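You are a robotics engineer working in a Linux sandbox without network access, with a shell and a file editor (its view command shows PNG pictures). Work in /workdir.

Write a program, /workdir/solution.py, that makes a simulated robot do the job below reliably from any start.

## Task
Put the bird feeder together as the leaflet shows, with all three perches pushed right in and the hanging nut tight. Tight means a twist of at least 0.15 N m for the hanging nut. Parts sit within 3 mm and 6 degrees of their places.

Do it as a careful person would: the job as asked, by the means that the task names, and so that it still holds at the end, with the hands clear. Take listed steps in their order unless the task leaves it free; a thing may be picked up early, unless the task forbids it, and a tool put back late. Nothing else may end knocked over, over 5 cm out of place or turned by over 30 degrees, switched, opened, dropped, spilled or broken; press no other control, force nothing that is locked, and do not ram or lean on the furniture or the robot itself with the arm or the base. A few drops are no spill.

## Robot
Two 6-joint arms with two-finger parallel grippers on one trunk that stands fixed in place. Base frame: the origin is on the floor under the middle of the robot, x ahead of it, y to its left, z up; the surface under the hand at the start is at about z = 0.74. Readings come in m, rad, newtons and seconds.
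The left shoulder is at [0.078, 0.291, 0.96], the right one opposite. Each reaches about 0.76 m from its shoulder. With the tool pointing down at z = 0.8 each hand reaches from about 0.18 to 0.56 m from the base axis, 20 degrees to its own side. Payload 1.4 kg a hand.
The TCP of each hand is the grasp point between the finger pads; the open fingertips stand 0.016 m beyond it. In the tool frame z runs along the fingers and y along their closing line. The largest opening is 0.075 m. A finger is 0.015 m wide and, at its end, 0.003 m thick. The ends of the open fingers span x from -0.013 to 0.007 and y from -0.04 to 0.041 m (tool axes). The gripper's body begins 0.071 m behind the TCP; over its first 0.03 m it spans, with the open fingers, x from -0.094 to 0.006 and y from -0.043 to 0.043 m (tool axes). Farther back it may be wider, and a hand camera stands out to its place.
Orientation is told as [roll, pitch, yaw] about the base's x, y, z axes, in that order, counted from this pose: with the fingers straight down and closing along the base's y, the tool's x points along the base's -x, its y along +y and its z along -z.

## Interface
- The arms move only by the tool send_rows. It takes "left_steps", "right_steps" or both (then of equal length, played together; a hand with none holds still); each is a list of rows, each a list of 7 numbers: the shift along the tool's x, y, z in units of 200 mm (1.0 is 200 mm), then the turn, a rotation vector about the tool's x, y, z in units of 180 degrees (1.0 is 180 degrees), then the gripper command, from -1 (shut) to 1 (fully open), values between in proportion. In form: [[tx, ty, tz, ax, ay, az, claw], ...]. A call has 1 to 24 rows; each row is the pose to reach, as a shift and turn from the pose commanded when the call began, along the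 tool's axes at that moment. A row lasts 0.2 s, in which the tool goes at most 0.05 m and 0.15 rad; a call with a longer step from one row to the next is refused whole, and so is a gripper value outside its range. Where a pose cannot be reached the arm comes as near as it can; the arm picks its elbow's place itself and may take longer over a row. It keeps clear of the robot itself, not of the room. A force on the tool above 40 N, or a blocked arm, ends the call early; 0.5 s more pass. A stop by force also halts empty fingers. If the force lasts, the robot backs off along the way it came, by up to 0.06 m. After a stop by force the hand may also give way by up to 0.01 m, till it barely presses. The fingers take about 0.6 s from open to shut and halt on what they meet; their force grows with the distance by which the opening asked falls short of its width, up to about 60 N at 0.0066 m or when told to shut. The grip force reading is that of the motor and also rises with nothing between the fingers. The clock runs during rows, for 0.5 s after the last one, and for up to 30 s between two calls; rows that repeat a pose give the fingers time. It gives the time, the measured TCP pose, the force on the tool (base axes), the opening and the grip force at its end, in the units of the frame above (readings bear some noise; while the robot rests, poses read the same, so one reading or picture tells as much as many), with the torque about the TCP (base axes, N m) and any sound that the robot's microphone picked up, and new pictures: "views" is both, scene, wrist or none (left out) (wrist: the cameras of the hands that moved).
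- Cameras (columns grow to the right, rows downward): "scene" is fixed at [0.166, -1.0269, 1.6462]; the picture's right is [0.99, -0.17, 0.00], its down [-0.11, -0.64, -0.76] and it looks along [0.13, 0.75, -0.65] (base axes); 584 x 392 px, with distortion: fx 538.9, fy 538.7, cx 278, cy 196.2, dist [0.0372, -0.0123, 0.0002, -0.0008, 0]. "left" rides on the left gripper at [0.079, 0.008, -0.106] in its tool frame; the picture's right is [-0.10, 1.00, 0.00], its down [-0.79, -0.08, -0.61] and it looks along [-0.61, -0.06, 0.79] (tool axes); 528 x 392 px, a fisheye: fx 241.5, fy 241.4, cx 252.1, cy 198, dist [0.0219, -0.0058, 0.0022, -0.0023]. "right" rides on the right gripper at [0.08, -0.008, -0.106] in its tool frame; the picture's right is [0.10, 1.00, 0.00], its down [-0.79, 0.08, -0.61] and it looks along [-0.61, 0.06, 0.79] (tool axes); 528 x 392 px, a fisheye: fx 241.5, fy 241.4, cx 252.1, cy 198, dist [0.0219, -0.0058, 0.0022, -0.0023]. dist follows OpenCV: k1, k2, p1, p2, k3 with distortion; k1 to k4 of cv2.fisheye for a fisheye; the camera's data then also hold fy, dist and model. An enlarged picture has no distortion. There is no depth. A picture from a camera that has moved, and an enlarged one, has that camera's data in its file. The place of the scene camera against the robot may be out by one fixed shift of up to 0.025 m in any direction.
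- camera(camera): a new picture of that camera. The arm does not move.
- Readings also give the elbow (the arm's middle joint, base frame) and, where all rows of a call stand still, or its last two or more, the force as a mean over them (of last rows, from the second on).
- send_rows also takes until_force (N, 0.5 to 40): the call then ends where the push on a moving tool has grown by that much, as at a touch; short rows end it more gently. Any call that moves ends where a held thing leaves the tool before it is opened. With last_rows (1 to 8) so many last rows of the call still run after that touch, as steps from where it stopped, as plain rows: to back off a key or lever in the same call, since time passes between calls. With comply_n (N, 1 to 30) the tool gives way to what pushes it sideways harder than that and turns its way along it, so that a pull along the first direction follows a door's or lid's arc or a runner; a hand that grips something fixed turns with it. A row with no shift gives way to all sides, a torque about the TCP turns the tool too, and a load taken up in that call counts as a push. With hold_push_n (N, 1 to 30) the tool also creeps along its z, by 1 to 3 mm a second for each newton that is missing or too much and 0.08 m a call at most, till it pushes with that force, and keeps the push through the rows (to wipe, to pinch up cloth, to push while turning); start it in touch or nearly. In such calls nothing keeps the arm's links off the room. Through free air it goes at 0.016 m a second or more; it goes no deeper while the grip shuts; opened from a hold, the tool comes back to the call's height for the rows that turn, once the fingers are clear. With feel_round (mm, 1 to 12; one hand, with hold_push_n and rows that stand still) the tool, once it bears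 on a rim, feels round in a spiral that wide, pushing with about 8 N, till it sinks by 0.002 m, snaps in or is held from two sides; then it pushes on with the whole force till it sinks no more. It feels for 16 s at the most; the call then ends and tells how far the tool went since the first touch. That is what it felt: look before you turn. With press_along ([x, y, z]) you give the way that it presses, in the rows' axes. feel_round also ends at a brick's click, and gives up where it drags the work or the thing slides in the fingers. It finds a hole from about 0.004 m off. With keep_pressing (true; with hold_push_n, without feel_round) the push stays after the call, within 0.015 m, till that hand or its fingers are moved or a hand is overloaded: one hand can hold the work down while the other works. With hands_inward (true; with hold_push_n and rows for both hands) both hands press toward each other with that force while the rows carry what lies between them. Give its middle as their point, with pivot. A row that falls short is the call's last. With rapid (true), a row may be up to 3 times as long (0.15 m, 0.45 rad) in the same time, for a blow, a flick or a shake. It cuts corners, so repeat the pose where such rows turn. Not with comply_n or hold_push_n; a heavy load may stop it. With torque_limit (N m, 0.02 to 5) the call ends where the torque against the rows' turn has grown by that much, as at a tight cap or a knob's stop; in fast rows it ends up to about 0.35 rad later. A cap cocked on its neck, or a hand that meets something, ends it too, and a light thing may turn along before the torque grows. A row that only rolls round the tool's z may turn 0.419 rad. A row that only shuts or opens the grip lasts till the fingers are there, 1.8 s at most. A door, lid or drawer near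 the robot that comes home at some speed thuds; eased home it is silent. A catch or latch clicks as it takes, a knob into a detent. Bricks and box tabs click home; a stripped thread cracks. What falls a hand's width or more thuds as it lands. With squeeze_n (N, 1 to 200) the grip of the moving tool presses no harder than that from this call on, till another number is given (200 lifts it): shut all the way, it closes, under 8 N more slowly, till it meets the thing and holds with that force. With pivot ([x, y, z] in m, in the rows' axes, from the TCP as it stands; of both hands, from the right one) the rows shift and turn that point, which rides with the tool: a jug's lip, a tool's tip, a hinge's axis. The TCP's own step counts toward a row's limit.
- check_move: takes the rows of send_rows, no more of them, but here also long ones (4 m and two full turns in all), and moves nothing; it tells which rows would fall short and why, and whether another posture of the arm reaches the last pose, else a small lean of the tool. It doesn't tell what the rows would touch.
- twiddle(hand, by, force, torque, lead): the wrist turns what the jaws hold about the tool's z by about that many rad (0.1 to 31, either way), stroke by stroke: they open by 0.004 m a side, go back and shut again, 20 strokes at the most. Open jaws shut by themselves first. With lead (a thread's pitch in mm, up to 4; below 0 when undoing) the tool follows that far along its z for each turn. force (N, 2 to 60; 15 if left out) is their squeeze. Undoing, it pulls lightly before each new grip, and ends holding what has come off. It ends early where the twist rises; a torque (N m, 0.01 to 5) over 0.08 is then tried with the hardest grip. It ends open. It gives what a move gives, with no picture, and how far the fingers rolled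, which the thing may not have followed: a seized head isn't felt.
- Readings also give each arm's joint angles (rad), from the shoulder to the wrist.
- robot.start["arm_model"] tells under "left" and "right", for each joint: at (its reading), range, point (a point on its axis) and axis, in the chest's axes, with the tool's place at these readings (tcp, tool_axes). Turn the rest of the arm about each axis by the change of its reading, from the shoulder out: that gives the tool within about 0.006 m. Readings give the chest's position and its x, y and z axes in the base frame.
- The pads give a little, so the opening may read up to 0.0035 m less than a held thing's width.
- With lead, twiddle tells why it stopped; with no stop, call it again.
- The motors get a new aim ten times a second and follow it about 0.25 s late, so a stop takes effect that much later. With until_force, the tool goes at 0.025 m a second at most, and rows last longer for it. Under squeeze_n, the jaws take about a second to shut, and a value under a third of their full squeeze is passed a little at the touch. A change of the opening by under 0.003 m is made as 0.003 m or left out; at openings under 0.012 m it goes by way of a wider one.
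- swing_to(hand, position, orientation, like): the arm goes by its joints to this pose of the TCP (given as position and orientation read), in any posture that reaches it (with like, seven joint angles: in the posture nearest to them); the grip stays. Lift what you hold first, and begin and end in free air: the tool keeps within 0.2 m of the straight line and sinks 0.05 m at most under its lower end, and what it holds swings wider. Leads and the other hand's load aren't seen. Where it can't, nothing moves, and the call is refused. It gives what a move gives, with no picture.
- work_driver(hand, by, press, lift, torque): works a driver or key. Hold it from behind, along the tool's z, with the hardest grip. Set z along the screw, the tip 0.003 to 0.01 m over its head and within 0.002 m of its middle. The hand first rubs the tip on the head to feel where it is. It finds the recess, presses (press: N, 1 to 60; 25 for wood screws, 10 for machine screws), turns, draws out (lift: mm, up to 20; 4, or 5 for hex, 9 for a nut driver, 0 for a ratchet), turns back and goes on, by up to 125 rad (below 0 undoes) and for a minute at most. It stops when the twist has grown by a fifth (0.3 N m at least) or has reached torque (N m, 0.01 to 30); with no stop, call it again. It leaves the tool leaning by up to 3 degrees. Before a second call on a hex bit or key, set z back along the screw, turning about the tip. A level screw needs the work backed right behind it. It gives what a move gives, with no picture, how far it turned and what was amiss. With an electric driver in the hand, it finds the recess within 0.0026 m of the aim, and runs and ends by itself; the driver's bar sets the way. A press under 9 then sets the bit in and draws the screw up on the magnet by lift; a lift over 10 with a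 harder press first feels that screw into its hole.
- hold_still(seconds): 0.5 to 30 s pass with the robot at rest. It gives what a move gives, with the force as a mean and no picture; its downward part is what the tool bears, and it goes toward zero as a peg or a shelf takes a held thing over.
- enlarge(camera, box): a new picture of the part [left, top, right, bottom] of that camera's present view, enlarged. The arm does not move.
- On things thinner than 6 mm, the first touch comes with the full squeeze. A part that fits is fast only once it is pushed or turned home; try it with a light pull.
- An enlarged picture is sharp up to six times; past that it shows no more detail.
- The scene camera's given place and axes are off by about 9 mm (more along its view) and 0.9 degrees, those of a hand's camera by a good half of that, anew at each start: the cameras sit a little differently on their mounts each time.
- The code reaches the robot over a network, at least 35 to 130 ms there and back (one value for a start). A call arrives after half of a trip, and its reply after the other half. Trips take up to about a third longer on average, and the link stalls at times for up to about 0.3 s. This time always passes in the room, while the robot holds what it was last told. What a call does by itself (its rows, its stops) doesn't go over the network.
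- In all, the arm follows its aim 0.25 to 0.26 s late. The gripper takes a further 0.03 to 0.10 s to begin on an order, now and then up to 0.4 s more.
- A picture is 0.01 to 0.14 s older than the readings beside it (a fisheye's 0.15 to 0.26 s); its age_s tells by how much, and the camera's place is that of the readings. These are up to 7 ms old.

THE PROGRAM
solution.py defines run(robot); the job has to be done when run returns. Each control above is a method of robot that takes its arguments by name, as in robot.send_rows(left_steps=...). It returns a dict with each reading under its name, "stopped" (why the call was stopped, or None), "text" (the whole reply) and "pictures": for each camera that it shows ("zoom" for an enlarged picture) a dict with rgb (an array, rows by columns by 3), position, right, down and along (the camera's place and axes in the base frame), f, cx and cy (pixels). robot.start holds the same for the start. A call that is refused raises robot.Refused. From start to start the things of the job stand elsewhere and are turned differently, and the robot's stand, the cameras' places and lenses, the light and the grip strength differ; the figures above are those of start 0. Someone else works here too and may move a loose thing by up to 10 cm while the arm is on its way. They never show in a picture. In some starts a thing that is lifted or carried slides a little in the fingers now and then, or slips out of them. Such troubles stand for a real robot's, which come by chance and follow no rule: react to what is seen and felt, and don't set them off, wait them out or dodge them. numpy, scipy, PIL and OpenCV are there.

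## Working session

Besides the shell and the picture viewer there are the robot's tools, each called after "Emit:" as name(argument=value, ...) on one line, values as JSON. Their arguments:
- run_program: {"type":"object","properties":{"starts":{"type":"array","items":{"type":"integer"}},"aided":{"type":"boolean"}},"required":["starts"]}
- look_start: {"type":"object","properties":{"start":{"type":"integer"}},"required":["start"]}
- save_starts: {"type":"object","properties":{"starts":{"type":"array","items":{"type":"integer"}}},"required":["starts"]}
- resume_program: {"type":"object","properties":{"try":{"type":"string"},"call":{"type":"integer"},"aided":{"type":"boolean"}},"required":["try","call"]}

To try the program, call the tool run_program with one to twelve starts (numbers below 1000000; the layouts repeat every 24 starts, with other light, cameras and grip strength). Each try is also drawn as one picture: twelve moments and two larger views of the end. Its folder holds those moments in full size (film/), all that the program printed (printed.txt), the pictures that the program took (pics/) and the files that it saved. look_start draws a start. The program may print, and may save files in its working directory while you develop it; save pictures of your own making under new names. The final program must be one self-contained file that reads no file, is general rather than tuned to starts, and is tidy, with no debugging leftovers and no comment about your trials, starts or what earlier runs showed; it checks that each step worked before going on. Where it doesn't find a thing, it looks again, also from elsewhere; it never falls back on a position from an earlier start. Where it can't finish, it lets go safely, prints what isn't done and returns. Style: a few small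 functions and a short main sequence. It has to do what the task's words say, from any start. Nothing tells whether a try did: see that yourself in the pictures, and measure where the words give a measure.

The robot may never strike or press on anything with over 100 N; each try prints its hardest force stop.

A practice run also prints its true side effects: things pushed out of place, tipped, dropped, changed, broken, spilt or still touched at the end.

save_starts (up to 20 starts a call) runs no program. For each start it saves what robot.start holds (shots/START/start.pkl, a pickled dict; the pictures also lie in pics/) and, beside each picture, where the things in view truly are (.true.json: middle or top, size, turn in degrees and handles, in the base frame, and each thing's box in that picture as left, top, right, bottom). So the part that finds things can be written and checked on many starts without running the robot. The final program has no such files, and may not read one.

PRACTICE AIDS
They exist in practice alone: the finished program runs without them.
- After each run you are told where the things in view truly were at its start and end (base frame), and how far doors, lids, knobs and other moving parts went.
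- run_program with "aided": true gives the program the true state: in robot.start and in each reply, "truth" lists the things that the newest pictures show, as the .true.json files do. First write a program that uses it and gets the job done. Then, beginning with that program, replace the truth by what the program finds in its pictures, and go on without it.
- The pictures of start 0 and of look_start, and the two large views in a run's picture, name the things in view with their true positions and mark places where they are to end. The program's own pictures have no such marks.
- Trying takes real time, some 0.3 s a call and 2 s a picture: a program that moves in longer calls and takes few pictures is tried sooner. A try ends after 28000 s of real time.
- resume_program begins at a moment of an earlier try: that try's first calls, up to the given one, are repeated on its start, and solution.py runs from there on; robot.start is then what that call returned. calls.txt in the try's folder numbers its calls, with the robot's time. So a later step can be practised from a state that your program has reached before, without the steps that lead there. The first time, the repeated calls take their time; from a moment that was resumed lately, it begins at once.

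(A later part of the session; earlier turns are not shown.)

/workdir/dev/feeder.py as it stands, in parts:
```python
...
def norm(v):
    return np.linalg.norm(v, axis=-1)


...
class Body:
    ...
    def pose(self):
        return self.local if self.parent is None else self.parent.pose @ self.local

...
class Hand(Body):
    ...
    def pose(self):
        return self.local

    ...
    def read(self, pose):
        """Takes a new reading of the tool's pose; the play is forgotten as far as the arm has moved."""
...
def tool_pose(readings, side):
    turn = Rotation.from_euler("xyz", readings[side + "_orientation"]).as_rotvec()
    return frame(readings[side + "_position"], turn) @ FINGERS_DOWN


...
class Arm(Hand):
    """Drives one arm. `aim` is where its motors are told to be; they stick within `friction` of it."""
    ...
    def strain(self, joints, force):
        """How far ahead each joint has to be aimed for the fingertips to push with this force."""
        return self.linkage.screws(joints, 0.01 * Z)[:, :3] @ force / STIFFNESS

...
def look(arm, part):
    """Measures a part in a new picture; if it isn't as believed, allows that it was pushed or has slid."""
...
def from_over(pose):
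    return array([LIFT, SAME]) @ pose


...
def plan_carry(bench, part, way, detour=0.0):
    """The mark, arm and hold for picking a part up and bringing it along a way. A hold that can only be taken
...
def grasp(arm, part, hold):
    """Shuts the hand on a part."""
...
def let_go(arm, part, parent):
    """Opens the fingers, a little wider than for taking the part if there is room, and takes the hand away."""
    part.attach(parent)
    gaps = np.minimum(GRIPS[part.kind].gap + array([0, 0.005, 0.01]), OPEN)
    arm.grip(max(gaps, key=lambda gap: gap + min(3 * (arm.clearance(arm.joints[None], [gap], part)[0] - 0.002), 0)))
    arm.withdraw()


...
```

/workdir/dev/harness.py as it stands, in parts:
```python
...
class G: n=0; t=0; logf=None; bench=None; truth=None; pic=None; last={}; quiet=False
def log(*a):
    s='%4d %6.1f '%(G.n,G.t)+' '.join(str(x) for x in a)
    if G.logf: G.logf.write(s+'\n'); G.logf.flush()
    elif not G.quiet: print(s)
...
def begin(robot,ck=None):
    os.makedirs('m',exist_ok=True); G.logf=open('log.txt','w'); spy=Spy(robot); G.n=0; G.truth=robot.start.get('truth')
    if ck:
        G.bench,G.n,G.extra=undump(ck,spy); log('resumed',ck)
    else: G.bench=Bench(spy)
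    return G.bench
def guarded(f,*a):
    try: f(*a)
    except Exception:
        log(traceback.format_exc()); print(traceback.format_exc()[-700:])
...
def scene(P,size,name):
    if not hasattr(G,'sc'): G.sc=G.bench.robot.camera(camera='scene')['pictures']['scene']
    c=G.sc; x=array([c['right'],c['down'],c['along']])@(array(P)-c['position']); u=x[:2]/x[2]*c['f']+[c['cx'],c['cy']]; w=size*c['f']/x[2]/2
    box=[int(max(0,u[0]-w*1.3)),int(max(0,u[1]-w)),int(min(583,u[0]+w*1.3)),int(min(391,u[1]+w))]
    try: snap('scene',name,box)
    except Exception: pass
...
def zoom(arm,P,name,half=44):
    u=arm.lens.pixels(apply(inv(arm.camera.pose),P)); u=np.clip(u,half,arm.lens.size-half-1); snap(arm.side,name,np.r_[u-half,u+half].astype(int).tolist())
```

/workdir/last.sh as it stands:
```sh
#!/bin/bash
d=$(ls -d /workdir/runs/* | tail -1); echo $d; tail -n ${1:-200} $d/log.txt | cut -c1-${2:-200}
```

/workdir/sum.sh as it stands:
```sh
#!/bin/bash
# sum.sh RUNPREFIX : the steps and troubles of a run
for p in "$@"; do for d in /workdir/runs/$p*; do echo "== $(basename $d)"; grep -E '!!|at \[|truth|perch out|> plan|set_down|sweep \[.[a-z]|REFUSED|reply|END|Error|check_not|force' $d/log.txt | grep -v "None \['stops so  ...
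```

```bash
cd /workdir && ./sum.sh 051; cat dev/harness.py; cat src/c_vision.py
```

```text
== 051_start10
6  > sweep ['dish']
18  > sweep ['roof', 'collar', 'cone', 'tube', 'perch', 'perch', 'perch', 'nut']
61  > plan cone left 0.36 0s
100  truth [('dish', 0, 0, 0), ('cone', 1, 13, 0)]
109  > plan collar left 0.46 0s
141  truth [('dish', 0, 0, 0), ('cone', 0, 13, 0), ('coll', 8, 13, 0)]
150  > plan perch right 0.17 0s
191  truth [('dish', 0, 0, 0), ('cone', 0, 13, 0), ('coll', 9, 13, 0), ('perc', 67, 26, 94)]
191  perch out [np.float64(0.4)]
201  > plan perch left 0.40 0s
210  !! trouble with the perch: missed the perch
210  at [('attempt', 1643), ('fit_perch', 1478), ('pick', 1305), ('grasp', 1292)]
220  > plan perch left 0.48 0s
292  !! trouble with the perch: a perch does not go right in
292  at [('attempt', 1643), ('fit_perch', 1495)]
340  !! trouble with the perch: a perch does not go right in
340  at [('attempt', 1643), ('fit_perch', 1495)]
384  !! trouble with the perch: a perch does not go right in
384  at [('attempt', 1643), ('fit_perch', 1495)]
433  !! trouble with the perch: a perch does not go right in
433  at [('attempt', 1643), ('fit_perch', 1495)]
434  truth [('dish', 0, 0, 0), ('cone', 0, 13, 0), ('coll', 8, 13, 0), ('perc', 67, 26, 93), ('perc', 69, 26, 94)]
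434  perch out [np.float64(0.4), np.float64(1.7)]
434  !! not done: perch
435  END 1036s
"dev only: logs, checkpoints"
import sys,os,pickle,io,time,traceback,glob,json
import numpy as np, cv2
import feeder as F
from feeder import *
np.set_printoptions(precision=2,suppress=True,linewidth=220)
KINDS={k.name:k for k in (DISH,CONE,COLLAR,PERCH,TUBE,ROOF,NUT,ROD,TIPS)}
class G: n=0; t=0; logf=None; bench=None; truth=None; pic=None; last={}; quiet=False
def log(*a):
    s='%4d %6.1f '%(G.n,G.t)+' '.join(str(x) for x in a)
    if G.logf: G.logf.write(s+'\n'); G.logf.flush()
    elif not G.quiet: print(s)
F.log=log
class Spy:
    def __init__(s,robot): s._r=robot; s.start=robot.start; s.Refused=robot.Refused
    def __getattr__(s,name):
        f=getattr(s._r,name)
        def call(**k):
            try: r=f(**k)
            except s._r.Refused as e:
                log('REFUSED',name,str(e)[:300]); raise
            G.n+=1; G.t=r.get('time',G.t); G.reply=r
            if r.get('truth'): G.truth=r['truth']
            if r.get('pictures'): G.pic={k:v for k,v in list(r['pictures'].values())[0].items() if k!='rgb'}
            txt=r.get('text','')
            extra=[l for l in txt.split('\n') if l and not l.startswith(('time','left_','right_','chest','truth','stops so far')) and 'joints allow' not in l] if name not in('enlarge','camera') else []
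            if G.gaps and name=='send_rows': log('   gaps',[(r[h+'_finger_gap'],r[h+'_gripper_force']) for h in('left','right')])
            if r.get('stopped') or (extra and G.verbose): log('  reply',name,r.get('stopped'),extra)
            return r
        return call
G.verbose=True; G.gaps=False
class Pk(pickle.Pickler):
    def persistent_id(s,o):
        if isinstance(o,F.Kind): return o.name
        if isinstance(o,Spy) or o is getattr(G.bench,'robot',0): return 'robot'
        if isinstance(o,np.ndarray) and o.ndim==3 and o.size>1e5: return 'none'
class Up(pickle.Unpickler):
    def persistent_load(s,k): return s.robot if k=='robot' else None if k=='none' else KINDS[k]
def dump(o,f):
    with open(f,'wb') as h: Pk(h).dump(o)
def undump(f,robot=None):
    u=Up(open(f,'rb')); u.robot=robot; return u.load()
def mark(name,*extra):
    dump((G.bench,G.n,extra),f'ck_{name}.pkl'); log('MARK',name,'call',G.n)
def overlay(pic,kind,pose,hiding,pose0=None):
    im=np.clip(pic.rgb,0,255).astype(np.uint8); k=528/len(im); im=cv2.resize(im,(528,528),interpolation=cv2.INTER_CUBIC)
    for P,cols in ((pose0,((0,255,255),)*2),(pose,((255,0,0),(0,0,255)))):
        if P is None: continue
        e=Edges(pic,kind,P,hiding,(7 if P is pose else 14)/k)
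        if len(e.points)==0: continue
        for u,o in zip(e.project(P)[0],e.outline): cv2.circle(im,tuple(np.round(((u+.5)*k-.5)*16).astype(int).tolist()),18,cols[0] if o else cols[1],-1,cv2.LINE_AA,4)
    return im
_fit,_measure=F.fit,F.measure
def fit_(picture,kind,pose,prior,doubt,blockers):
    r=_fit(picture,kind,pose,prior,doubt,blockers); G.last=dict(crop=picture,pose=r[0],info=r[1],agree=r[2],prior=prior,doubt=doubt,hiding=blockers,size=picture.size); return r
def measure_(arm,part,picture,*a,**k):
    if G.logf: dump((arm.bench,arm.side,arm.belief.bodies.index(part),G.pic,a),f'm/{G.n:04d}.pkl')
    t=time.time(); ok=_measure(arm,part,picture,*a,**k); L=G.last
    tw=twist_between(L['prior'],L['pose']); w=both(arm.camera.pose)@tw*np.repeat([1e3,1/DEG],3)
    G.line='%s %s %s agree %.2f chi %.1f size %d'%(arm.side[0].upper(),part.kind.name,'ok' if ok else 'NO',L['agree'],tw@solve(L['doubt'],tw),L['size'])
    log('see',G.line,w.round(1),'%.1fs'%(time.time()-t))
    G.im=overlay(L['crop'],part.kind,L['pose'],L['hiding'],L['prior'])
    cv2.putText(G.im,'%d %s'%(G.n,G.line),(3,18),0,.55,(255,255,0),2)
    if G.logf: cv2.imwrite(f'm/{G.n:04d}.jpg',G.im[...,::-1])
    return ok
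F.fit,F.measure=fit_,measure_
U=np.repeat([1e3,1/DEG],3)
def rel(a,c):
    J=both(c.pose).T@a.seen_from(c); return twist_between(SAME,inv(c.pose)@a.pose)*U, np.sqrt(np.diag(J@a.belief.cov@J.T))*U
def report(b):
    for a in b.arms:
        sd=np.sqrt(np.diag(b.belief.cov))
        log(a.side,'base',a.values[:3]*1e3,'off',a.values[3:9]/DEG,'sd',sd[a.errors][3:9]/DEG,'sag',a.values[9:15]/DEG,'cam',twist_between(a.mount,a.camera.local)*np.repeat([1e3,1/DEG],3),'sd',sd[a.camera.errors]*np.repeat([1e3,1/DEG],3))
    for p in b.parts: log(p.kind.name,p.known,(p.middle*1e3).round(1),'z axis',p.pose[:3,2],'yaw %.1f'%(np.arctan2(p.pose[1,0],p.pose[0,0])/DEG))
    log('board',b.board.round(3).tolist())
def begin(robot,ck=None):
    os.makedirs('m',exist_ok=True); G.logf=open('log.txt','w'); spy=Spy(robot); G.n=0; G.truth=robot.start.get('truth')
    if ck:
        G.bench,G.n,G.extra=undump(ck,spy); log('resumed',ck)
    else: G.bench=Bench(spy)
    return G.bench
def guarded(f,*a):
    try: f(*a)
    except Exception:
        log(traceback.format_exc()); print(traceback.format_exc()[-700:])
def snap(cam,name,box=None):
    r=G.bench.robot.enlarge(camera=cam,box=box) if box else G.bench.robot.camera(camera=cam)
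    cv2.imwrite(name+'.jpg',list(r['pictures'].values())[0]['rgb'][...,::-1])
def scene(P,size,name):
    if not hasattr(G,'sc'): G.sc=G.bench.robot.camera(camera='scene')['pictures']['scene']
    c=G.sc; x=array([c['right'],c['down'],c['along']])@(array(P)-c['position']); u=x[:2]/x[2]*c['f']+[c['cx'],c['cy']]; w=size*c['f']/x[2]/2
    box=[int(max(0,u[0]-w*1.3)),int(max(0,u[1]-w)),int(min(583,u[0]+w*1.3)),int(min(391,u[1]+w))]
    try: snap('scene',name,box)
    except Exception: pass
def load_pic(run,ref):
    for f in sorted(glob.glob(run+'/pics/*.json')):
        d=json.load(open(f))
        if 'f' in d and all(np.allclose(d[k],ref[k]) for k in ('f','cx','cy','position','age_s')): break
    else: raise KeyError
    d['rgb']=cv2.imread(f[:-4]+'png')[...,::-1].copy(); return Picture(d)
def replay(run,n):
    b,side,i,ref,a=undump(f'{run}/m/{n:04d}.pkl'); arm=getattr(b,side); G.n=n
    return b,arm,b.belief.bodies[i],load_pic(run,ref),a
def tile(ims,cols=4,scale=.7,out='/workdir/pics/m.png'):
    ims=[cv2.resize(i,None,fx=scale,fy=scale,interpolation=cv2.INTER_AREA) for i in ims]
    h=max(i.shape[0] for i in ims);w=max(i.shape[1] for i in ims)
    W=np.zeros((h*((len(ims)+cols-1)//cols),w*cols,3),np.uint8)
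    for k,i in enumerate(ims): W[k//cols*h:k//cols*h+i.shape[0],k%cols*w:k%cols*w+i.shape[1]]=i
    cv2.imwrite(out,W[...,::-1])
_glide=F.Arm.glide
def glide_(self,goal,*a,**k):
    q0=self.joints; tq=self.joints_for(goal); r=_glide(self,goal,*a,**k)
    if G.moves: log('   glide',self.side[0],'want',((tq-q0)*1e3).round(),'miss',((tq-self.joints)*1e3).round(),'lead',((self.aim-self.joints)*1e3).round(),(twist_between(self.pose,goal)*U).round(1))
    return r
F.Arm.glide=glide_; G.moves=True
def zoom(arm,P,name,half=44):
    u=arm.lens.pixels(apply(inv(arm.camera.pose),P)); u=np.clip(u,half,arm.lens.size-half-1); snap(arm.side,name,np.r_[u-half,u+half].astype(int).tolist())


# ---------------------------------------------------------------- seeing

class Picture:
    """A picture with its lens, and the camera's pose as the robot reads it."""

    def __init__(self, data):
        self.rgb, self.bend = data["rgb"], data["dist"] if data.get("model") == "fisheye" else None
        self.focal, self.centre = array([data["f"], data.get("fy", data["f"])]), array([data["cx"], data["cy"]]) - 0.5
        self.size = array(self.rgb.shape[1::-1])
        axes = Rotation.from_matrix(array([data["right"], data["down"], data["along"]]).T)
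        self.read_pose = frame(data["position"], axes.as_rotvec())

    def pixels(self, points):
        """Where points in the camera's frame show."""
        if self.bend is None:
            return points[..., :2] / np.maximum(points[..., 2:], 1e-4) * self.focal + self.centre
        angle = np.arctan2(norm(points[..., :2]), points[..., 2])[..., None]
        return unit(points[..., :2]) * angle * np.polyval([*self.bend[::-1], 1], angle ** 2) * self.focal + self.centre

    def shows(self, points):
        pixels = self.pixels(points)
        return ((pixels > 3) & (pixels < self.size - 4)).all(-1) & (unit(points)[..., 2] > 0.45)


def sample(image, pixels):
    return cv2.remap(image, pixels.astype(np.float32), None, cv2.INTER_LINEAR, borderMode=cv2.BORDER_REPLICATE)


def features(rgb):
    """Log brightness and two log colour ratios."""
    r, g, b = cv2.split(np.log(cv2.GaussianBlur(rgb.astype(np.float32), (0, 0), 0.8) + 12))
    return np.dstack([(r + g + b) / 3, 2.5 * (g - r), r + g - 2 * b])


class Crop:
    """The surroundings of a part in a picture, as a camera turned toward the part would see them."""

    def __init__(self, picture, kind, pose, margin):
        sight = apply(pose, kind.middle)
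        self.turn = Rotation.align_vectors(Z, unit(sight))[0].as_matrix()
        reach = min(kind.radius / norm(sight), 0.9)
        native = picture.focal[0] / unit(sight)[2]
        self.focal = min(native, (80 if kind.clear else 200) / reach)
        self.size, self.half = reach * self.focal, int(min((reach + margin / norm(sight)) * self.focal, 320))
        rows, columns = np.mgrid[-self.half:self.half + 1, -self.half:self.half + 1] / self.focal
        smooth = cv2.GaussianBlur(picture.rgb.astype(np.float32), (0, 0), 0.4 * native / self.focal - 0.2)
        self.rgb = sample(smooth, picture.pixels(np.dstack([columns, rows, 1 + 0 * rows]) @ self.turn))
        self.picture, self.features = picture, features(self.rgb)

    def pixels(self, points):
        points = points @ self.turn.T
        return points[..., :2] / np.maximum(points[..., 2:], 1e-4) * self.focal + self.half

    def shows(self, points):
        return self.picture.shows(points) & (abs(self.pixels(points) - self.half) < self.half - 2).all(-1)

    def rates(self, pose, points):
        """How the pixels of a part's points move with each twist of the part."""
        points = apply(pose, points)
        rates = np.stack([self.pixels(points + axis * 1e-6) - self.pixels(points) for axis in (X, Y, Z)], -1) / 1e-6
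        return np.concatenate([rates, np.cross((points - pose[:3, 3])[:, None], rates)], -1)

    def slopes(self, colour, scale):
        """Per pixel of the shrunk crop: the direction of any edge, and the way in which this colour fades."""
        small = cv2.resize(self.features, None, fx=scale, fy=scale, interpolation=cv2.INTER_AREA)
        gx, gy = (cv2.Sobel(small, -1, *order, scale=1 / 8) for order in ((1, 0), (0, 1)))
        floor = 0.01 + 0.025 * norm(colour)
        power = (gx ** 2 + gy ** 2).sum(-1) + floor ** 2
        cx, cy = gx @ unit(colour), gy @ unit(colour)
        fade = np.sqrt(cx ** 2 + cy ** 2 + (2 * floor) ** 2)
        maps = [(gx ** 2 - gy ** 2).sum(-1) / power, 2 * (gx * gy).sum(-1) / power, -cx / fade, -cy / fade]
        return cv2.GaussianBlur(np.dstack(maps).astype(np.float32), (0, 0), 0.8)


class Edges:
    """The edges of a part that a crop should show, in the part's frame. Poses are in the camera's frame."""

    def __init__(self, crop, kind, pose, blockers, spacing):
        eye = inv(pose)[:3, 3]
        step = max(norm(eye - kind.middle) / crop.focal * spacing, 0.6 * MM)
        points, tangents, outward, sharp = map(np.concatenate, zip(*[s.edges(eye, step) for s in kind.solids]))
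        open_view = kind.clear | (first_hit(kind.solids, SAME, eye, points + outward * 0.12 * MM - eye) > 0.9995)
        points, tangents, sharp = points[open_view], tangents[open_view], sharp[open_view]
        sideways = unit(np.cross(points - eye, tangents))
        free = [np.isinf(first_hit(kind.solids, SAME, eye, points + s * sideways * 0.35 * MM - eye)) for s in (1, -1)]
        side = free[0].astype(int) - free[1]
        keep = (sharp & kind.colour.any() | (side != 0)) & (points[:, 2] > kind.cut)
        keep &= norm(np.cross(unit(points - eye), tangents)) > 0.15
        rays, whole = apply(pose, points), max(keep.sum(), 1)
        keep &= crop.shows(rays)
        for solids, at in blockers:
            keep &= first_hit(solids, at, np.zeros(3), rays) > 1
        self.crop, self.enough = crop, keep.sum() > max(15, 0.12 * whole)
        self.points, self.outline = points[keep], (side[keep] != 0) & kind.colour.any()
        self.tangents = tangents[keep] * np.where(side[keep] < 0, -1, 1)[:, None]

    def project(self, pose):
        """The edges' pixels, and their normals in the crop, outward on the outline."""
        pixels = self.crop.pixels(apply(pose, self.points))
        ahead = unit(self.crop.pixels(apply(pose, self.points + self.tangents * 1e-4)) - pixels)
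        return pixels, ahead[:, ::-1] * [-1, 1]

    def template(self, pose):
        """The edges' pixels, and the weights with which a crop's slopes there add up to a score."""
        pixels, normals = self.project(pose)
        nx, ny = normals.T
        weights = np.c_[nx * nx - ny * ny, 2 * nx * ny, normals * self.outline[:, None]]
        return pixels, (weights / (len(pixels) + self.outline.sum() + 10)).astype(np.float32)

    def match(self, pose, reach, colour):
        """The likeliest step in the crop across each edge: its pixel, the normal, and a weight."""
        pixels, normals = self.project(pose)
        offsets = np.arange(-reach - 2, reach + 2.1, 0.5)
        line = pixels[:, None] + normals[:, None] * offsets[:, None]
        profile = sum(sample(self.crop.features, line + normals[:, None, ::-1] * [k, -k]) for k in (-1.5, 0, 1.5)) / 3
        slope, offsets = (profile[:, 4:] - profile[:, :-4]) / 2, offsets[3:-3]
        fading = -slope @ unit(colour)
        tinted = np.hypot(slope[..., 0] / 2, np.where(fading > 0, fading, fading / 2)) * np.where(fading > 0, 1, 0.6)
        strength = np.where(self.outline[:, None], tinted, norm(slope))
        before, here, after = strength[:, :-2], strength[:, 1:-1], strength[:, 2:]
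        score = ((here > before) & (here >= after)) * here / (here + 0.06) * np.exp(-(offsets / reach) ** 2)
        best = np.arange(len(pixels)), score.argmax(1)
        before, here, after = before[best], here[best], after[best]
        found = offsets[best[1]] + np.clip((after - before) / (4 * here - 2 * (before + after) + 1e-9), -1, 1) / 2
        faint = np.clip(0.05 * norm(colour), 0.01, 0.02)
        return pixels + normals * found[:, None], normals, (score[best] > 0) * here ** 2 / (here ** 2 + faint ** 2)


def scan(crop, kind, poses, doubt, blockers):
    """Slides the edges of each pose over the crop; gives the index of the best, it shifted, and the doubt left."""
    rates, scale = crop.rates(poses[0], kind.middle[None])[0], min(1, 45 / crop.size)
    scatter = rates @ doubt @ rates.T + np.eye(2) * (2 / scale) ** 2
    gain = doubt @ rates.T @ inv(scatter)
    reach = int(min(3 * np.sqrt(scatter.trace()) * scale, 70))
    maps = np.pad(crop.slopes(kind.colour, scale), ((reach, reach + 1), (reach, reach + 1), (0, 0)))
    moves = np.dstack(np.meshgrid(*[np.arange(-reach, reach + 1) / scale] * 2))
    scores = np.tile(-0.004 * (moves @ inv(scatter) * moves).sum(-1), (len(poses), 1, 1))
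    for pose, score in zip(poses, scores):
        for pixel, weights in zip(*Edges(crop, kind, pose, blockers, 3 / scale).template(pose)):
            u, v = ((pixel + 0.5) * scale).astype(int)
            score += maps[v:v + 2 * reach + 1, u:u + 2 * reach + 1] @ weights
    best, v, u = np.unravel_index(scores.argmax(), scores.shape)
    return best, nudge(poses[best], gain @ moves[v, u]), doubt - gain @ rates @ doubt


def sift(crop, kind, pose, doubt, blockers):
    """Tries many poses round this one, keeps to the best of them, and narrows down."""
    dice = np.random.default_rng(0)
    for size in (40, 70, 120):
        scale = min(1, size / crop.size)
        maps, edges = crop.slopes(kind.colour, scale), Edges(crop, kind, pose, blockers, 3 / scale)
        for _ in range(3 * edges.enough):
            twists = dice.multivariate_normal(np.zeros(6), doubt, 250, check_valid="ignore", method="eigh")
            pixels = crop.pixels(apply(nudge(pose, twists), edges.points))
            scores = (sample(maps, (pixels + 0.5) * scale - 0.5) * edges.template(pose)[1]).sum((1, 2))
            elite = twists[np.argsort(-scores)[:20]]
            pose, doubt = nudge(pose, elite.mean(0)), np.cov(elite.T) + 0.2 * doubt
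    return pose


def fit(crop, kind, pose, prior, doubt, blockers):
    """Pulls a pose onto the crop's edges; gives it, the information gained, and the share of edges that agree."""
    trust = inv(doubt)
    for reach in (5, 4, 3, 2):
        edges = Edges(crop, kind, pose, blockers, 5)
        if not edges.enough:
            return pose, 0 * trust, 0.0
        found, normals, weights = edges.match(pose, reach, kind.colour)
        for width in np.maximum(reach * array([0.4, 0.25, 0.2, 0.2]), 0.5):
            misses = ((crop.pixels(apply(pose, edges.points)) - found) * normals).sum(1)
            rates = (crop.rates(pose, edges.points) * normals[..., None]).sum(1)
            pull = rates.T * 0.1 * weights / (width ** 2 + misses ** 2)
            pose = nudge(pose, -solve(pull @ rates + trust, pull @ misses + trust @ twist_between(prior, pose)))
    return pose, pull @ rates, np.average((abs(misses) < 1.2) * weights, weights=0.3 + edges.outline)


GRID = np.dstack(np.meshgrid(np.arange(0.16, 0.78, 0.0025), np.arange(-0.6, 0.6, 0.0025), indexing="ij"))


def from_above(picture, camera, height, blockers):
    """The colour at each place of the grid at this height, the board's grey taken off; 9 where it doesn't show."""
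    points = apply(inv(camera), np.dstack([GRID, np.full(GRID.shape[:2], BOARD + height)]))
    coarse = points[1::3, 1::3]
    hidden = np.any([first_hit(*blocker, np.zeros(3), coarse.reshape(-1, 3)) < 2 for blocker in blockers], 0)
    hidden = cv2.dilate(hidden.reshape(coarse.shape[:2]).astype(np.uint8), np.ones((2, 2)))
    shown = picture.shows(points) & (cv2.resize(hidden, GRID.shape[1::-1]) == 0)
    colour = sample(features(picture.rgb), picture.pixels(points))[..., 1:]
    greyish = shown & (norm(colour) < 0.35) & (abs(GRID - (0.42, 0)) < (0.16, 0.4)).all(-1)
    return np.where(shown[..., None], colour - (np.median(colour[greyish], 0) if greyish.any() else 0), 9)


def colour_spots(colour, kind):
    """For each place of the grid, how much it looks like this part with grey board round it."""
    tint, strength = kind.colour[1:], norm(kind.colour[1:])
    share = colour @ tint / strength ** 2
    astray = colour @ (tint[::-1] * [1, -1]) / strength / (0.04 + 0.08 * strength)
    alike = np.exp(-(np.log(np.maximum(share, 1e-3)) / 0.5) ** 2 / 2 - astray ** 2 / 2).astype(np.float32)
    grey = ((norm(colour) < min(0.25, 0.6 * strength)) + 0.5 * (colour[..., 0] == 9)).astype(np.float32)
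    inner = min(kind.bulk[0][1], 0.045) / 0.0025
    outer = (kind.bulk[0][1] if kind is DISH else kind.radius) / 0.0025 + 3
    distance = np.hypot(*np.mgrid[-40:41, -40:41])
    ring = ((distance > outer) & (distance < outer + 4)).astype(np.float32)
    length = 2.5 if kind is PERCH else 1
    body = cv2.GaussianBlur(alike, (0, 0), 0.6 * inner * length)
    return body * length ** 0.7 * cv2.filter2D(grey, -1, ring / ring.sum()) ** (1 if kind is DISH else 2)
```

View /workdir/runs/051_start10/film.png

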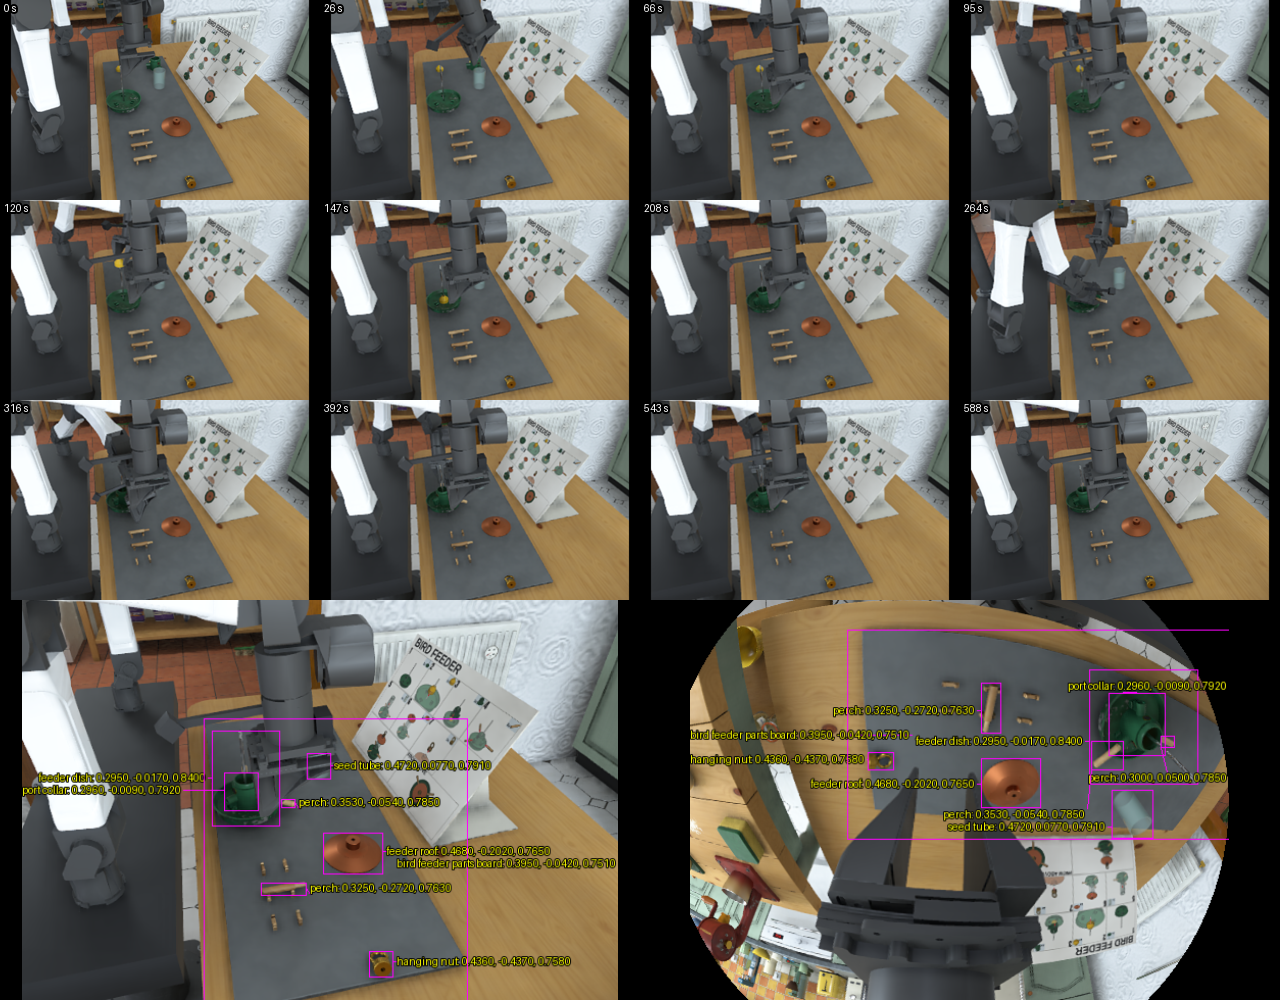

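```bash
cd /workdir && awk '$1>=150 && $1<=300' runs/051_start10/log.txt | cut -c1-150 | head -120
```

```text
 150  205.7 see R nut ok agree 0.83 chi 3.2 size 76 [-0.2  0.2  0.   0.  -0.7 -0.2] 0.3s
 150  205.7 > sweep []
 150  205.7 > plan perch right 0.17 0s
 150  205.7 > grasp right perch
 153  213.3 see R perch ok agree 0.97 chi 0.9 size 189 [2.1 0.4 0.1 0.  0.1 0.1] 0.2s
 155  215.3 see R perch ok agree 0.96 chi 0.2 size 200 [ 0.1 -0.1 -0.2  0.   0.1  0. ] 0.1s
 161  223.2 see R perch ok agree 0.92 chi 0.7 size 195 [ 0.6  0.   1.4 -0.   0.1 -0.3] 0.2s
 164  232.2 see R collar ok agree 0.85 chi 3.6 size 181 [ 0.9  3.3 -0.2  0.2 -0.6  0.2] 0.7s
 165  232.2 see R dish ok agree 0.90 chi 0.9 size 200 [-0.1  0.2  0.3  0.1 -0.1 -0. ] 0.4s
 166  237.0 > enter 
 169  239.1 see R perch ok agree 0.91 chi 0.4 size 200 [ 0.1 -0.5  0.3 -0.1 -0.2 -0. ] 0.2s
 170  239.1 see R collar NO agree 0.00 chi 0.2 size 200 [ 0.5  0.4  0.4  0.1 -0.1 -0. ] 0.3s
 171  239.1 see R dish NO agree 0.00 chi 0.1 size 200 [-0.3 -0.3 -0.4 -0.   0.1  0. ] 0.2s
 172  244.4 > watch_across 
 175  250.5 see L collar ok agree 0.73 chi 6.0 size 197 [-1.7 -1.4 -0.3  0.3 -0.  -0.3] 0.5s
 176  250.5 see L dish ok agree 0.78 chi 0.8 size 188 [-0.3 -0.4  0.  -0.   0.1 -0. ] 0.4s
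 177  250.5 see L perch ok agree 0.89 chi 7.8 size 173 [-2.6  1.1 -0.8 -0.1  0.   0.1] 0.2s
 185  260.6 > push_home 2.5
 186  262.1 > let_go 
 188  266.0 > confirm 
 189  266.0 see R collar ok agree 0.89 chi 5.4 size 200 [-0.7  1.9 -0.8 -0.3  0.  -1.3] 0.8s
 190  266.0 see R perch ok agree 0.97 chi 1.3 size 198 [ 0.3 -0.4  0.7  1.7  2.6  0.7] 0.2s
 191  266.0    truth [('dish', 0, 0, 0), ('cone', 0, 13, 0), ('coll', 9, 13, 0), ('perc', 67, 26, 94)]
 191  266.0    perch out [np.float64(0.4)]
 191  266.0 MARK s3 call 191
 196  280.3 see R dish ok agree 0.79 chi 1.0 size 188 [ 0.  -0.9 -1.  -0.1  0.  -0.1] 0.5s
 197  280.3 see R roof ok agree 0.92 chi 2.0 size 175 [ 0.1 -0.6 -0.9 -0.1  0.1 -0.1] 0.2s
 198  280.3 see L tube ok agree 0.87 chi 5.1 size 80 [ 1.2  2.6 -2.1  0.3  0.   0.2] 0.2s
 199  280.3 see R perch ok agree 0.96 chi 0.6 size 123 [-0.4 -0.2  0.8  0.   0.  -0.1] 0.1s
 200  280.3 see R perch ok agree 0.95 chi 0.1 size 131 [-0.1  0.   0.   0.   0.  -0. ] 0.2s
 201  280.3 see R nut ok agree 0.83 chi 2.0 size 77 [-0.3 -0.2 -0.4  0.1 -0.4 -0.3] 0.4s
 201  280.3 > sweep []
 201  280.3 > plan perch left 0.40 0s
 201  280.3 > grasp left perch
 204  290.0 see L perch ok agree 0.94 chi 10.7 size 200 [-2.6 -2.7  1.7 -0.3  0.7  0. ] 0.1s
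 207  293.0 see L perch ok agree 0.93 chi 1.7 size 200 [ 0.4  0.4  0.  -0.1  0.3  0.1] 0.2s
 210  298.3 !! trouble with the perch: missed the perch
 210  298.3    at [('attempt', 1643), ('fit_perch', 1478), ('pick', 1305), ('grasp', 1292)]
 214  306.5 see R dish ok agree 0.79 chi 0.5 size 184 [ 0.3  0.1 -0.1  0.  -0.1 -0. ] 0.5s
 215  306.5 see R roof ok agree 0.93 chi 1.2 size 175 [ 0.9  0.5 -1.2 -0.1  0.1  0. ] 0.2s
 216  306.5 see L tube ok agree 0.88 chi 1.5 size 80 [ 0.6  1.1 -1.4  0.1  0.   0.1] 0.2s
 217  306.5 see R perch NO agree 0.11 chi 0.4 size 123 [ 0.2  0.1 -0.3 -0.1  0.  -0. ] 0.1s
 218  306.5 see R perch ok agree 0.95 chi 0.5 size 122 [ 0.5  1.2  0.9  0.  -0.1  0. ] 0.2s
 219  306.5 see R perch ok agree 0.95 chi 0.5 size 130 [ 0.2  0.1 -0.3  0.   0.   0.1] 0.2s
 220  306.5 see R nut ok agree 0.84 chi 1.5 size 77 [ 0.2  0.  -0.3  0.  -0.4 -0.2] 0.3s
 220  306.5 > sweep []
 220  306.5 > plan perch left 0.48 0s
 220  306.5 > grasp left perch
 223  316.2 see L perch ok agree 0.94 chi 5.0 size 200 [-2.  -1.8  0.5 -0.3  0.4 -0.1] 0.2s
 226  319.5 see L perch ok agree 0.91 chi 1.8 size 200 [-0.4 -0.8  0.1 -0.1  0.1 -0.1] 0.2s
 232  326.9 see L perch ok agree 0.90 chi 1.3 size 200 [ 0.4  0.   1.6  0.  -0.  -0.5] 0.2s
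 235  334.6 see L collar ok agree 0.81 chi 4.7 size 200 [ 0.7  0.5  0.2 -0.2  0.3 -0. ] 0.5s
 236  334.6 see L dish ok agree 0.79 chi 0.9 size 93 [ 0.3  0.2  0.1 -0.  -0.  -0. ] 0.4s
 237  339.0 > enter 
 239  340.0 see L perch ok agree 0.94 chi 0.6 size 200 [-0.1  0.7  0.5  0.1 -0.  -0.2] 0.2s
 240  340.0 see L collar ok agree 0.79 chi 4.2 size 200 [-1.5 -0.4  0.5 -0.1  0.1 -0.1] 0.4s
 241  340.0 see L dish ok agree 0.72 chi 1.0 size 200 [ 0.1 -0.8 -0.  -0.1  0.   0.1] 0.3s
 246  347.1 > push_home 2.5
 247  348.5 > let_go 
 249  351.8 > confirm 
 250  351.8 see L collar ok agree 0.84 chi 2.5 size 200 [ 1.5 -0.8  0.8 -0.1  0.   0.5] 0.5s
 251  351.8 see L perch ok agree 0.97 chi 3.8 size 200 [ 0.3  2.2  2.4 -2.9  0.1 -0.4] 0.2s
 251  351.8 > grasp left perch
 254  356.0 see L perch ok agree 0.96 chi 0.5 size 200 [ 0.   0.5  0.3 -0.2  0.  -0. ] 0.2s
 256  358.1 see L perch ok agree 0.98 chi 1.2 size 200 [-0.2  0.5 -0.4 -0.1  0.1  0. ] 0.3s
 260  364.3 > push_home 5
 261  365.7 > let_go 
 263  369.1 > confirm 
 264  369.1 see L collar ok agree 0.85 chi 5.3 size 200 [-2.1 -2.5  0.4 -0.2  0.1 -0.7] 0.5s
 265  369.1 see L perch ok agree 0.97 chi 4.0 size 200 [ 0.2  2.1  2.1 -3.6  0.2 -0.8] 0.2s
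 265  369.1 > grasp left perch
 268  372.7 see L perch ok agree 0.96 chi 2.8 size 200 [ 1.1  0.7  0.8 -0.2 -0.1  0.1] 0.2s
 270  374.6 see L perch ok agree 0.96 chi 8.2 size 200 [ 0.8  1.4 -0.4 -0.1 -0.1  0.2] 0.3s
 274  381.1 > push_home 5
 275  382.6 > let_go 
 277  385.9 > confirm 
 278  385.9 see L collar ok agree 0.85 chi 4.1 size 200 [-1.4 -2.3  0.6 -0.2  0.2 -0.1] 0.7s
 279  385.9 see L perch ok agree 0.97 chi 4.2 size 200 [ 0.2  2.4  2.2 -3.3  0.1 -1.5] 0.2s
 279  385.9 > grasp left perch
 282  390.1 see L perch ok agree 0.96 chi 0.6 size 200 [-0.1  0.6  0.1 -0.1  0.  -0.1] 0.2s
 284  392.2 see L perch ok agree 0.97 chi 10.3 size 200 [ 1.4  1.4 -0.1 -0.1 -0.2  0.2] 0.2s
 287  397.4 > push_home 5
 288  398.8 > let_go 
 290  402.1 > confirm 
 291  402.1 see L collar ok agree 0.88 chi 3.6 size 200 [-1.2 -1.8  0.8 -0.2  0.2 -0.1] 0.6s
 292  402.1 see L perch ok agree 0.97 chi 4.2 size 200 [ 0.1  2.5  2.  -3.4  0.2 -1.5] 0.3s
 292  402.1 !! trouble with the perch: a perch does not go right in
 292  402.1    at [('attempt', 1643), ('fit_perch', 1495)]
 294  408.1 see R dish ok agree 0.76 chi 3.4 size 198 [ 0.4  2.  -0.2  0.1 -0.   0.1] 0.4s
 295  408.1 see R roof ok agree 0.92 chi 3.3 size 174 [ 0.2  0.7 -0.6  0.   0.1  0. ] 0.2s
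 296  408.1 see L tube ok agree 0.87 chi 4.7 size 80 [ 0.5  2.7 -1.9  0.3  0.1  0.2] 0.2s
 297  408.1 see R perch ok agree 0.94 chi 0.2 size 129 [-0.   0.  -0.1  0.   0.   0.1] 0.2s
 298  408.1 see R nut ok agree 0.86 chi 2.6 size 76 [ 0.1  0.2 -0.1  0.  -0.3 -0.1] 0.4s
 298  408.1 > sweep []
 298  408.1 > grasp left perch
```

```bash
cd /workdir && cat ov.py | head -30; python3 ov.py '051*' 4 0.7 190 207 218 251 254 256 265 292
```

```text
import sys,glob; sys.path.insert(0,'/workdir/dev')
from harness import tile,cv2
run=glob.glob('/workdir/runs/'+sys.argv[1])[0]; cols,scale=int(sys.argv[2]),float(sys.argv[3]); ims=[]
for a in sys.argv[4:]:
    f=f'{run}/m/{int(a):04d}.jpg' if a.isdigit() else (glob.glob(f'{run}/{a}')+glob.glob(f'{run}/{a}.jpg')+glob.glob(f'{run}/pics/{a}.png'))[0]
    im=cv2.imread(f)[...,::-1].copy()
    if not a.isdigit(): cv2.putText(im,a,(3,18),0,.55,(255,255,0),2)
    ims.append(im)
tile(ims,cols,scale)
```

View /workdir/pics/m.png

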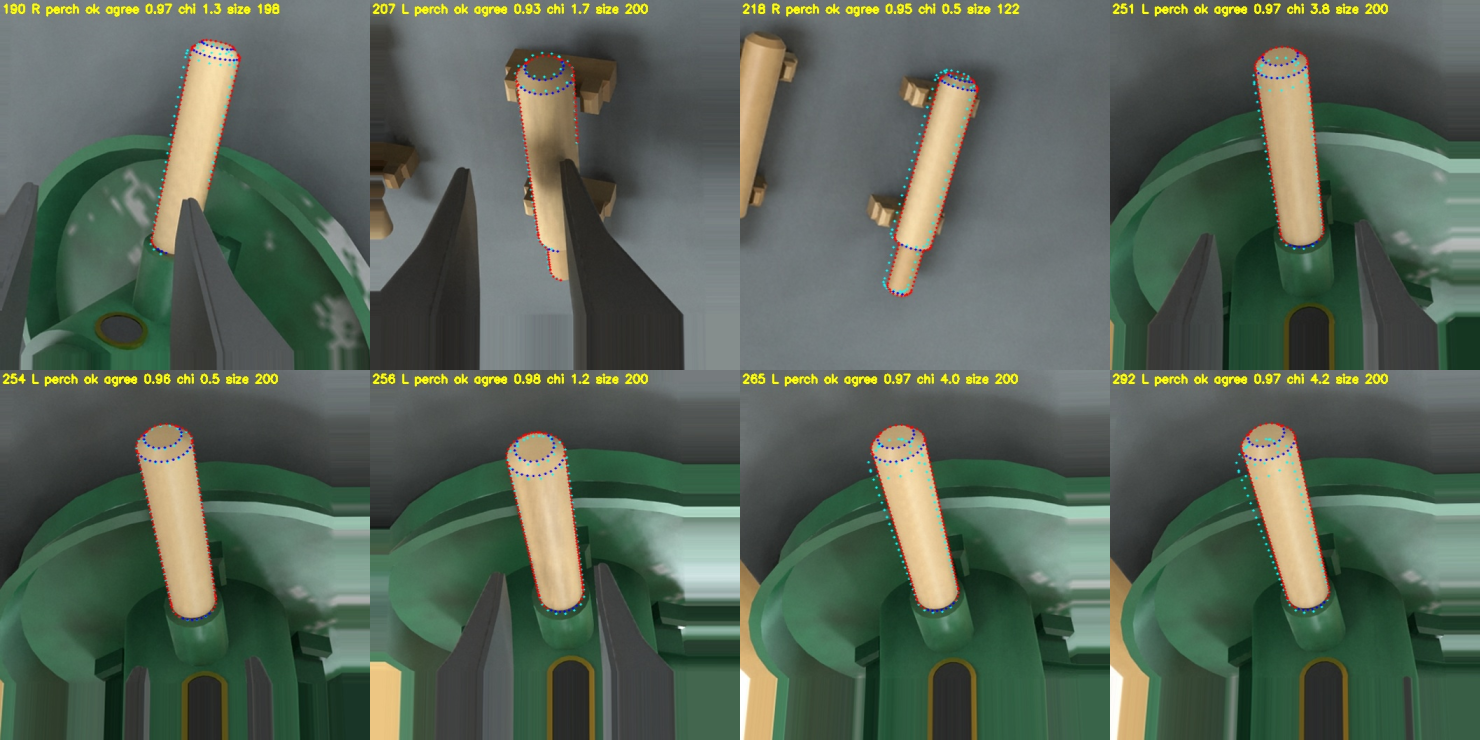

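```bash
cd /workdir && sed -n '203,211p;256,262p' runs/051_start10/calls.txt | cut -c1-260; ls runs/051_start10 | head -30; ls dev; grep MARK runs/051_start10/log.txt
```

```text
203 290.0 s send_rows
204 290.1 s enlarge
205 292.0 s send_rows
206 293.0 s send_rows
207 293.2 s enlarge
208 295.2 s send_rows
209 296.2 s send_rows
210 298.3 s send_rows
211 299.7 s send_rows
256 358.2 s enlarge
257 360.1 s send_rows
258 361.2 s send_rows
259 362.2 s send_rows
260 364.3 s send_rows
261 365.7 s send_rows
262 367.2 s send_rows
calls.txt
ck_end.pkl
ck_s0.pkl
ck_s1.pkl
ck_s2.pkl
ck_s3.pkl
film
film.png
log.txt
m
pics
printed.txt
solution.py
__pycache__
ed.py
fake.py
feeder.py
full.py
harness.py
kin.py
mot.py
plot.py
sfit.py
shapes.py
t_collar.py
t_fing.py
t_fric.py
t_fric2.py
vis.py
  51   76.2 MARK s0 call 51
 100  137.1 MARK s1 call 100
 141  195.9 MARK s2 call 141
 191  266.0 MARK s3 call 191
 435  588.4 MARK end call 435
```

```bash
cd /workdir && cat > solution.py <<'E'
import sys; sys.path.insert(0,'/workdir/dev')
import full
from harness import *
def tr(b,arm,tag):
    b.robot.camera(camera=arm.side); T=G.truth
    d=next((t for t in T if t['name']=='feeder dish'),None); ps=[t for t in T if t['name']=='perch' and t['centre'][2]>.77]
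    log(tag,'dish',d and d['centre'],[(p['centre'],p.get('tilt')) for p in ps],'tcp',(arm.pose[:3,3]*1e3).round(1),'lead',((arm.aim-arm.joints)*1e3).round(),'f',G.lastf)
_s=F.Arm.send
def send(self,aims,loaded,**k):
    r=_s(self,aims,loaded,**k); G.lastf=G.reply[self.side+'_force']; return r
F.Arm.send=send
def job(b):
    perch=max([p for p in b.perches if p.parent is b.collar],key=lambda p:norm(p.local[:2,3]))
    _,arm,hold=plan_carry(b,perch,from_over(perch.pose)); F.grasp(arm,perch,hold); log('fric',arm.friction*1e3,'axis',perch.pose[:3,2])
    tr(b,arm,'grasped'); base=arm.aim; way=-perch.pose[:3,2]
    log('strain5',arm.strain(arm.joints,way*5)*1e3)
    for f in (2.5,5,7.5,10,13,16):
        arm.send([base+arm.strain(arm.joints,way*f)]*4,True); tr(b,arm,'f%s'%f); zoom(arm,perch.pose[:3,3]-way*0.018,'z%d'%f)
    F.let_go(arm,perch,b.collar); tr(b,arm,'let go'); look(arm,b.collar); look(arm,perch); log(norm(perch.local[:2,3]))
def run(robot):
    b=begin(robot,'/workdir/runs/051_start10/ck_end.pkl'); guarded(job,b)
E
```

```text
(no output)
```

Emit:
resume_program(try="051_start10", call=435, aided=true)

```text
start 10: the program ran to its end; ended at 619 s after 36 calls; force stops 0; side effects: none; picture: runs/052_start10/film.png
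truly, at the start (base frame, m): feeder dish middle [0.296, -0.017, 0.84], turned -62.0 degrees; seed cone middle [0.309, 0.268, 0.762], turned -158.0 degrees; port collar middle [0.485, 0.246, 0.778], turned -96.0 degrees; perch middle [0.325, -0.212, 0.763], turned -90.0 degrees; perch middle [0.325, -0.272, 0.763], turned -90.0 degrees; perch middle [0.325, -0.332, 0.763], turned -90.0 degrees; seed tube middle [0.472, 0.077, 0.791], turned 94.0 degrees; feeder roof middle [0.468, -0.202, 0.765], turned -17.0 degrees; hanging nut middle [0.437, -0.437, 0.758], turned 173.0 degrees; bird feeder parts board middle [0.395, -0.042, 0.751], turned -90.0 degrees
truly, at the end (base frame, m): feeder dish middle [0.294, -0.056, 0.84], turned -69.0 degrees; port collar middle [0.296, -0.047, 0.792], turned 171.0 degrees; perch middle [0.305, 0.013, 0.784], turned 170.0 degrees; perch middle [0.325, -0.272, 0.763], turned -90.0 degrees; perch middle [0.348, -0.098, 0.784], turned 50.0 degrees; seed tube middle [0.472, 0.077, 0.791], turned 94.0 degrees; feeder roof middle [0.468, -0.202, 0.765], turned -17.0 degrees; hanging nut middle [0.436, -0.437, 0.758], turned 173.0 degrees; bird feeder parts board middle [0.395, -0.042, 0.751], turned -90.0 degrees; bird feeder leaflet middle [0.704, 0.001, 0.873], turned -86.0 degrees
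```

```bash
cd /workdir && ./last.sh 40 330
```

```text
/workdir/runs/052_start10
 435    0.0 resumed /workdir/runs/051_start10/ck_end.pkl
 435    0.0 > grasp left perch
 438  594.6 see L perch ok agree 0.97 chi 0.4 size 200 [-0.3  0.4  0.3 -0.1  0.1 -0. ] 0.2s
 441  597.6 see L perch ok agree 0.98 chi 0.3 size 200 [ 0.1 -0.2  0.2 -0.2  0.   0. ] 0.2s
 445  603.8 fric [ 3.1  14.53  8.57  9.24  6.73  5.43] axis [ 0.09  0.99 -0.06]
 446  603.8 grasped dish [0.295, -0.017, 0.84] [([0.3, 0.05, 0.785], 93), ([0.353, -0.054, 0.785], 94)] tcp [305.9  69.9 796.8] lead [-1. 13. -4. -9. -4.  8.] f [0.2, 0.5, 1.4]
 446  603.8 strain5 [ 16.13  -6.8  -14.64 -66.11 -72.27   0.28]
 448  605.3 f2.5 dish [0.295, -0.017, 0.84] [([0.3, 0.05, 0.785], 93), ([0.353, -0.054, 0.785], 94)] tcp [305.3  68.8 797. ] lead [  6.   9. -10. -41. -37.   1.] f [-1.6, 2.5, 2.5]
 451  607.1 f5 dish [0.295, -0.017, 0.84] [([0.3, 0.05, 0.785], 93), ([0.353, -0.054, 0.785], 94)] tcp [305.3  68.4 797.5] lead [ 16.   7. -18. -74. -68.   2.] f [-2.0, 4.8, 1.5]
 454  608.8 f7.5 dish [0.295, -0.017, 0.84] [([0.3, 0.05, 0.785], 93), ([0.353, -0.054, 0.785], 94)] tcp [304.9  67.8 797.6] lead [  22.    4.  -25. -107. -101.    2.] f [-1.5, 6.6, 1.3]
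 457  610.5 f10 dish [0.295, -0.029, 0.84] [([0.301, 0.036, 0.788], 91), ([0.35, -0.069, 0.784], 95)] tcp [306.1  55.2 801. ] lead [ 23.   1. -34. -97. -96.   1.] f [0.2, 5.9, -0.5]
 460  612.2 f13 dish [0.294, -0.044, 0.84] [([0.303, 0.021, 0.792], 89), ([0.348, -0.087, 0.784], 96)] tcp [308.1  39.9 805.7] lead [ 19.  -4. -39. -90. -98.  -1.] f [-0.9, 7.2, 0.4]
 463  613.9 f16 dish [0.294, -0.056, 0.84] [([0.305, 0.006, 0.799], 85), ([0.347, -0.102, 0.783], 98)] tcp [310.4  25.7 813.2] lead [  19.   -8.  -31. -109.  -95.   -2.] f [-0.5, 6.4, 1.0]
 464  613.9 > let_go 
 467  617.5 let go dish [0.294, -0.056, 0.84] [([0.305, 0.013, 0.784], 94), ([0.348, -0.098, 0.784], 94)] tcp [314.8  15.2 867.2] lead [ -3. -15.  -9.   9.  -7.  -4.] f [0.9, -0.5, -0.8]
 468  617.5 see L collar NO agree 0.24 chi 23.8 size 200 [ 5.  -3.   3.  -0.5 -1.  -0.1] 0.4s
 469  617.5 see L collar NO agree 0.34 chi 21.5 size 198 [  3.5 -16.9   5.9   3.9   0.1  -8.9] 0.5s
 470  617.5 see L perch NO agree 0.18 chi 19.9 size 191 [ 3.2  4.5 -5.4 -1.2 -0.3 -0.8] 0.2s
 471  617.5 see L perch ok agree 0.77 chi 16.5 size 168 [  5.9   9.7 -15.3  -1.3   0.6   2.5] 0.2s
 471  617.5 0.009505228628421644
```

```bash
cd /workdir && cat > solution.py <<'E'
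import sys; sys.path.insert(0,'/workdir/dev')
import full
from harness import *
def run(robot):
    b=begin(robot,'/workdir/runs/051_start10/ck_s3.pkl'); s=robot.start
    log({k:s[k] for k in s if k.startswith('left') and 'joint' not in k}); log([(t['name'],t['centre'],t.get('tilt')) for t in s.get('truth',[]) if t['name']=='perch'])
    b.left.read(tool_pose(s,'left')); zoom(b.left,b.left.pose[:3,3],'a',70); scene(b.left.pose[:3,3],0.12,'b'); log([(t['name'],t['centre'],t.get('tilt')) for t in G.truth if t['name']=='perch']); log(b.left.pose)
E
```

```text
(no output)
```

Emit:
resume_program(try="051_start10", call=210, aided=true)

```text
start 10: the program ran to its end; ended at 299 s after 3 calls; force stops 0; side effects: bf perch0 is still touched; picture: runs/053_start10/film.png
truly, at the start (base frame, m): feeder dish middle [0.296, -0.017, 0.84], turned -62.0 degrees; seed cone middle [0.309, 0.268, 0.762], turned -158.0 degrees; port collar middle [0.485, 0.246, 0.778], turned -96.0 degrees; perch middle [0.325, -0.212, 0.763], turned -90.0 degrees; perch middle [0.325, -0.272, 0.763], turned -90.0 degrees; perch middle [0.325, -0.332, 0.763], turned -90.0 degrees; seed tube middle [0.472, 0.077, 0.791], turned 94.0 degrees; feeder roof middle [0.468, -0.202, 0.765], turned -17.0 degrees; hanging nut middle [0.437, -0.437, 0.758], turned 173.0 degrees; bird feeder parts board middle [0.395, -0.042, 0.751], turned -90.0 degrees
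truly, at the end (base frame, m): feeder dish middle [0.296, -0.016, 0.84], turned -63.0 degrees; seed cone middle [0.296, -0.016, 0.776], turned 141.0 degrees; port collar middle [0.296, -0.007, 0.792], turned 177.0 degrees; perch middle [0.325, -0.213, 0.763], turned -90.0 degrees; perch middle [0.325, -0.272, 0.763], turned -90.0 degrees; perch middle [0.352, -0.052, 0.785], turned 57.0 degrees; seed tube middle [0.472, 0.077, 0.791], turned 94.0 degrees; feeder roof middle [0.468, -0.202, 0.765], turned -17.0 degrees; hanging nut middle [0.436, -0.437, 0.758], turned 173.0 degrees; bird feeder parts board middle [0.395, -0.042, 0.751], turned -90.0 degrees; bird feeder leaflet middle [0.704, 0.001, 0.873], turned -86.0 degrees
```

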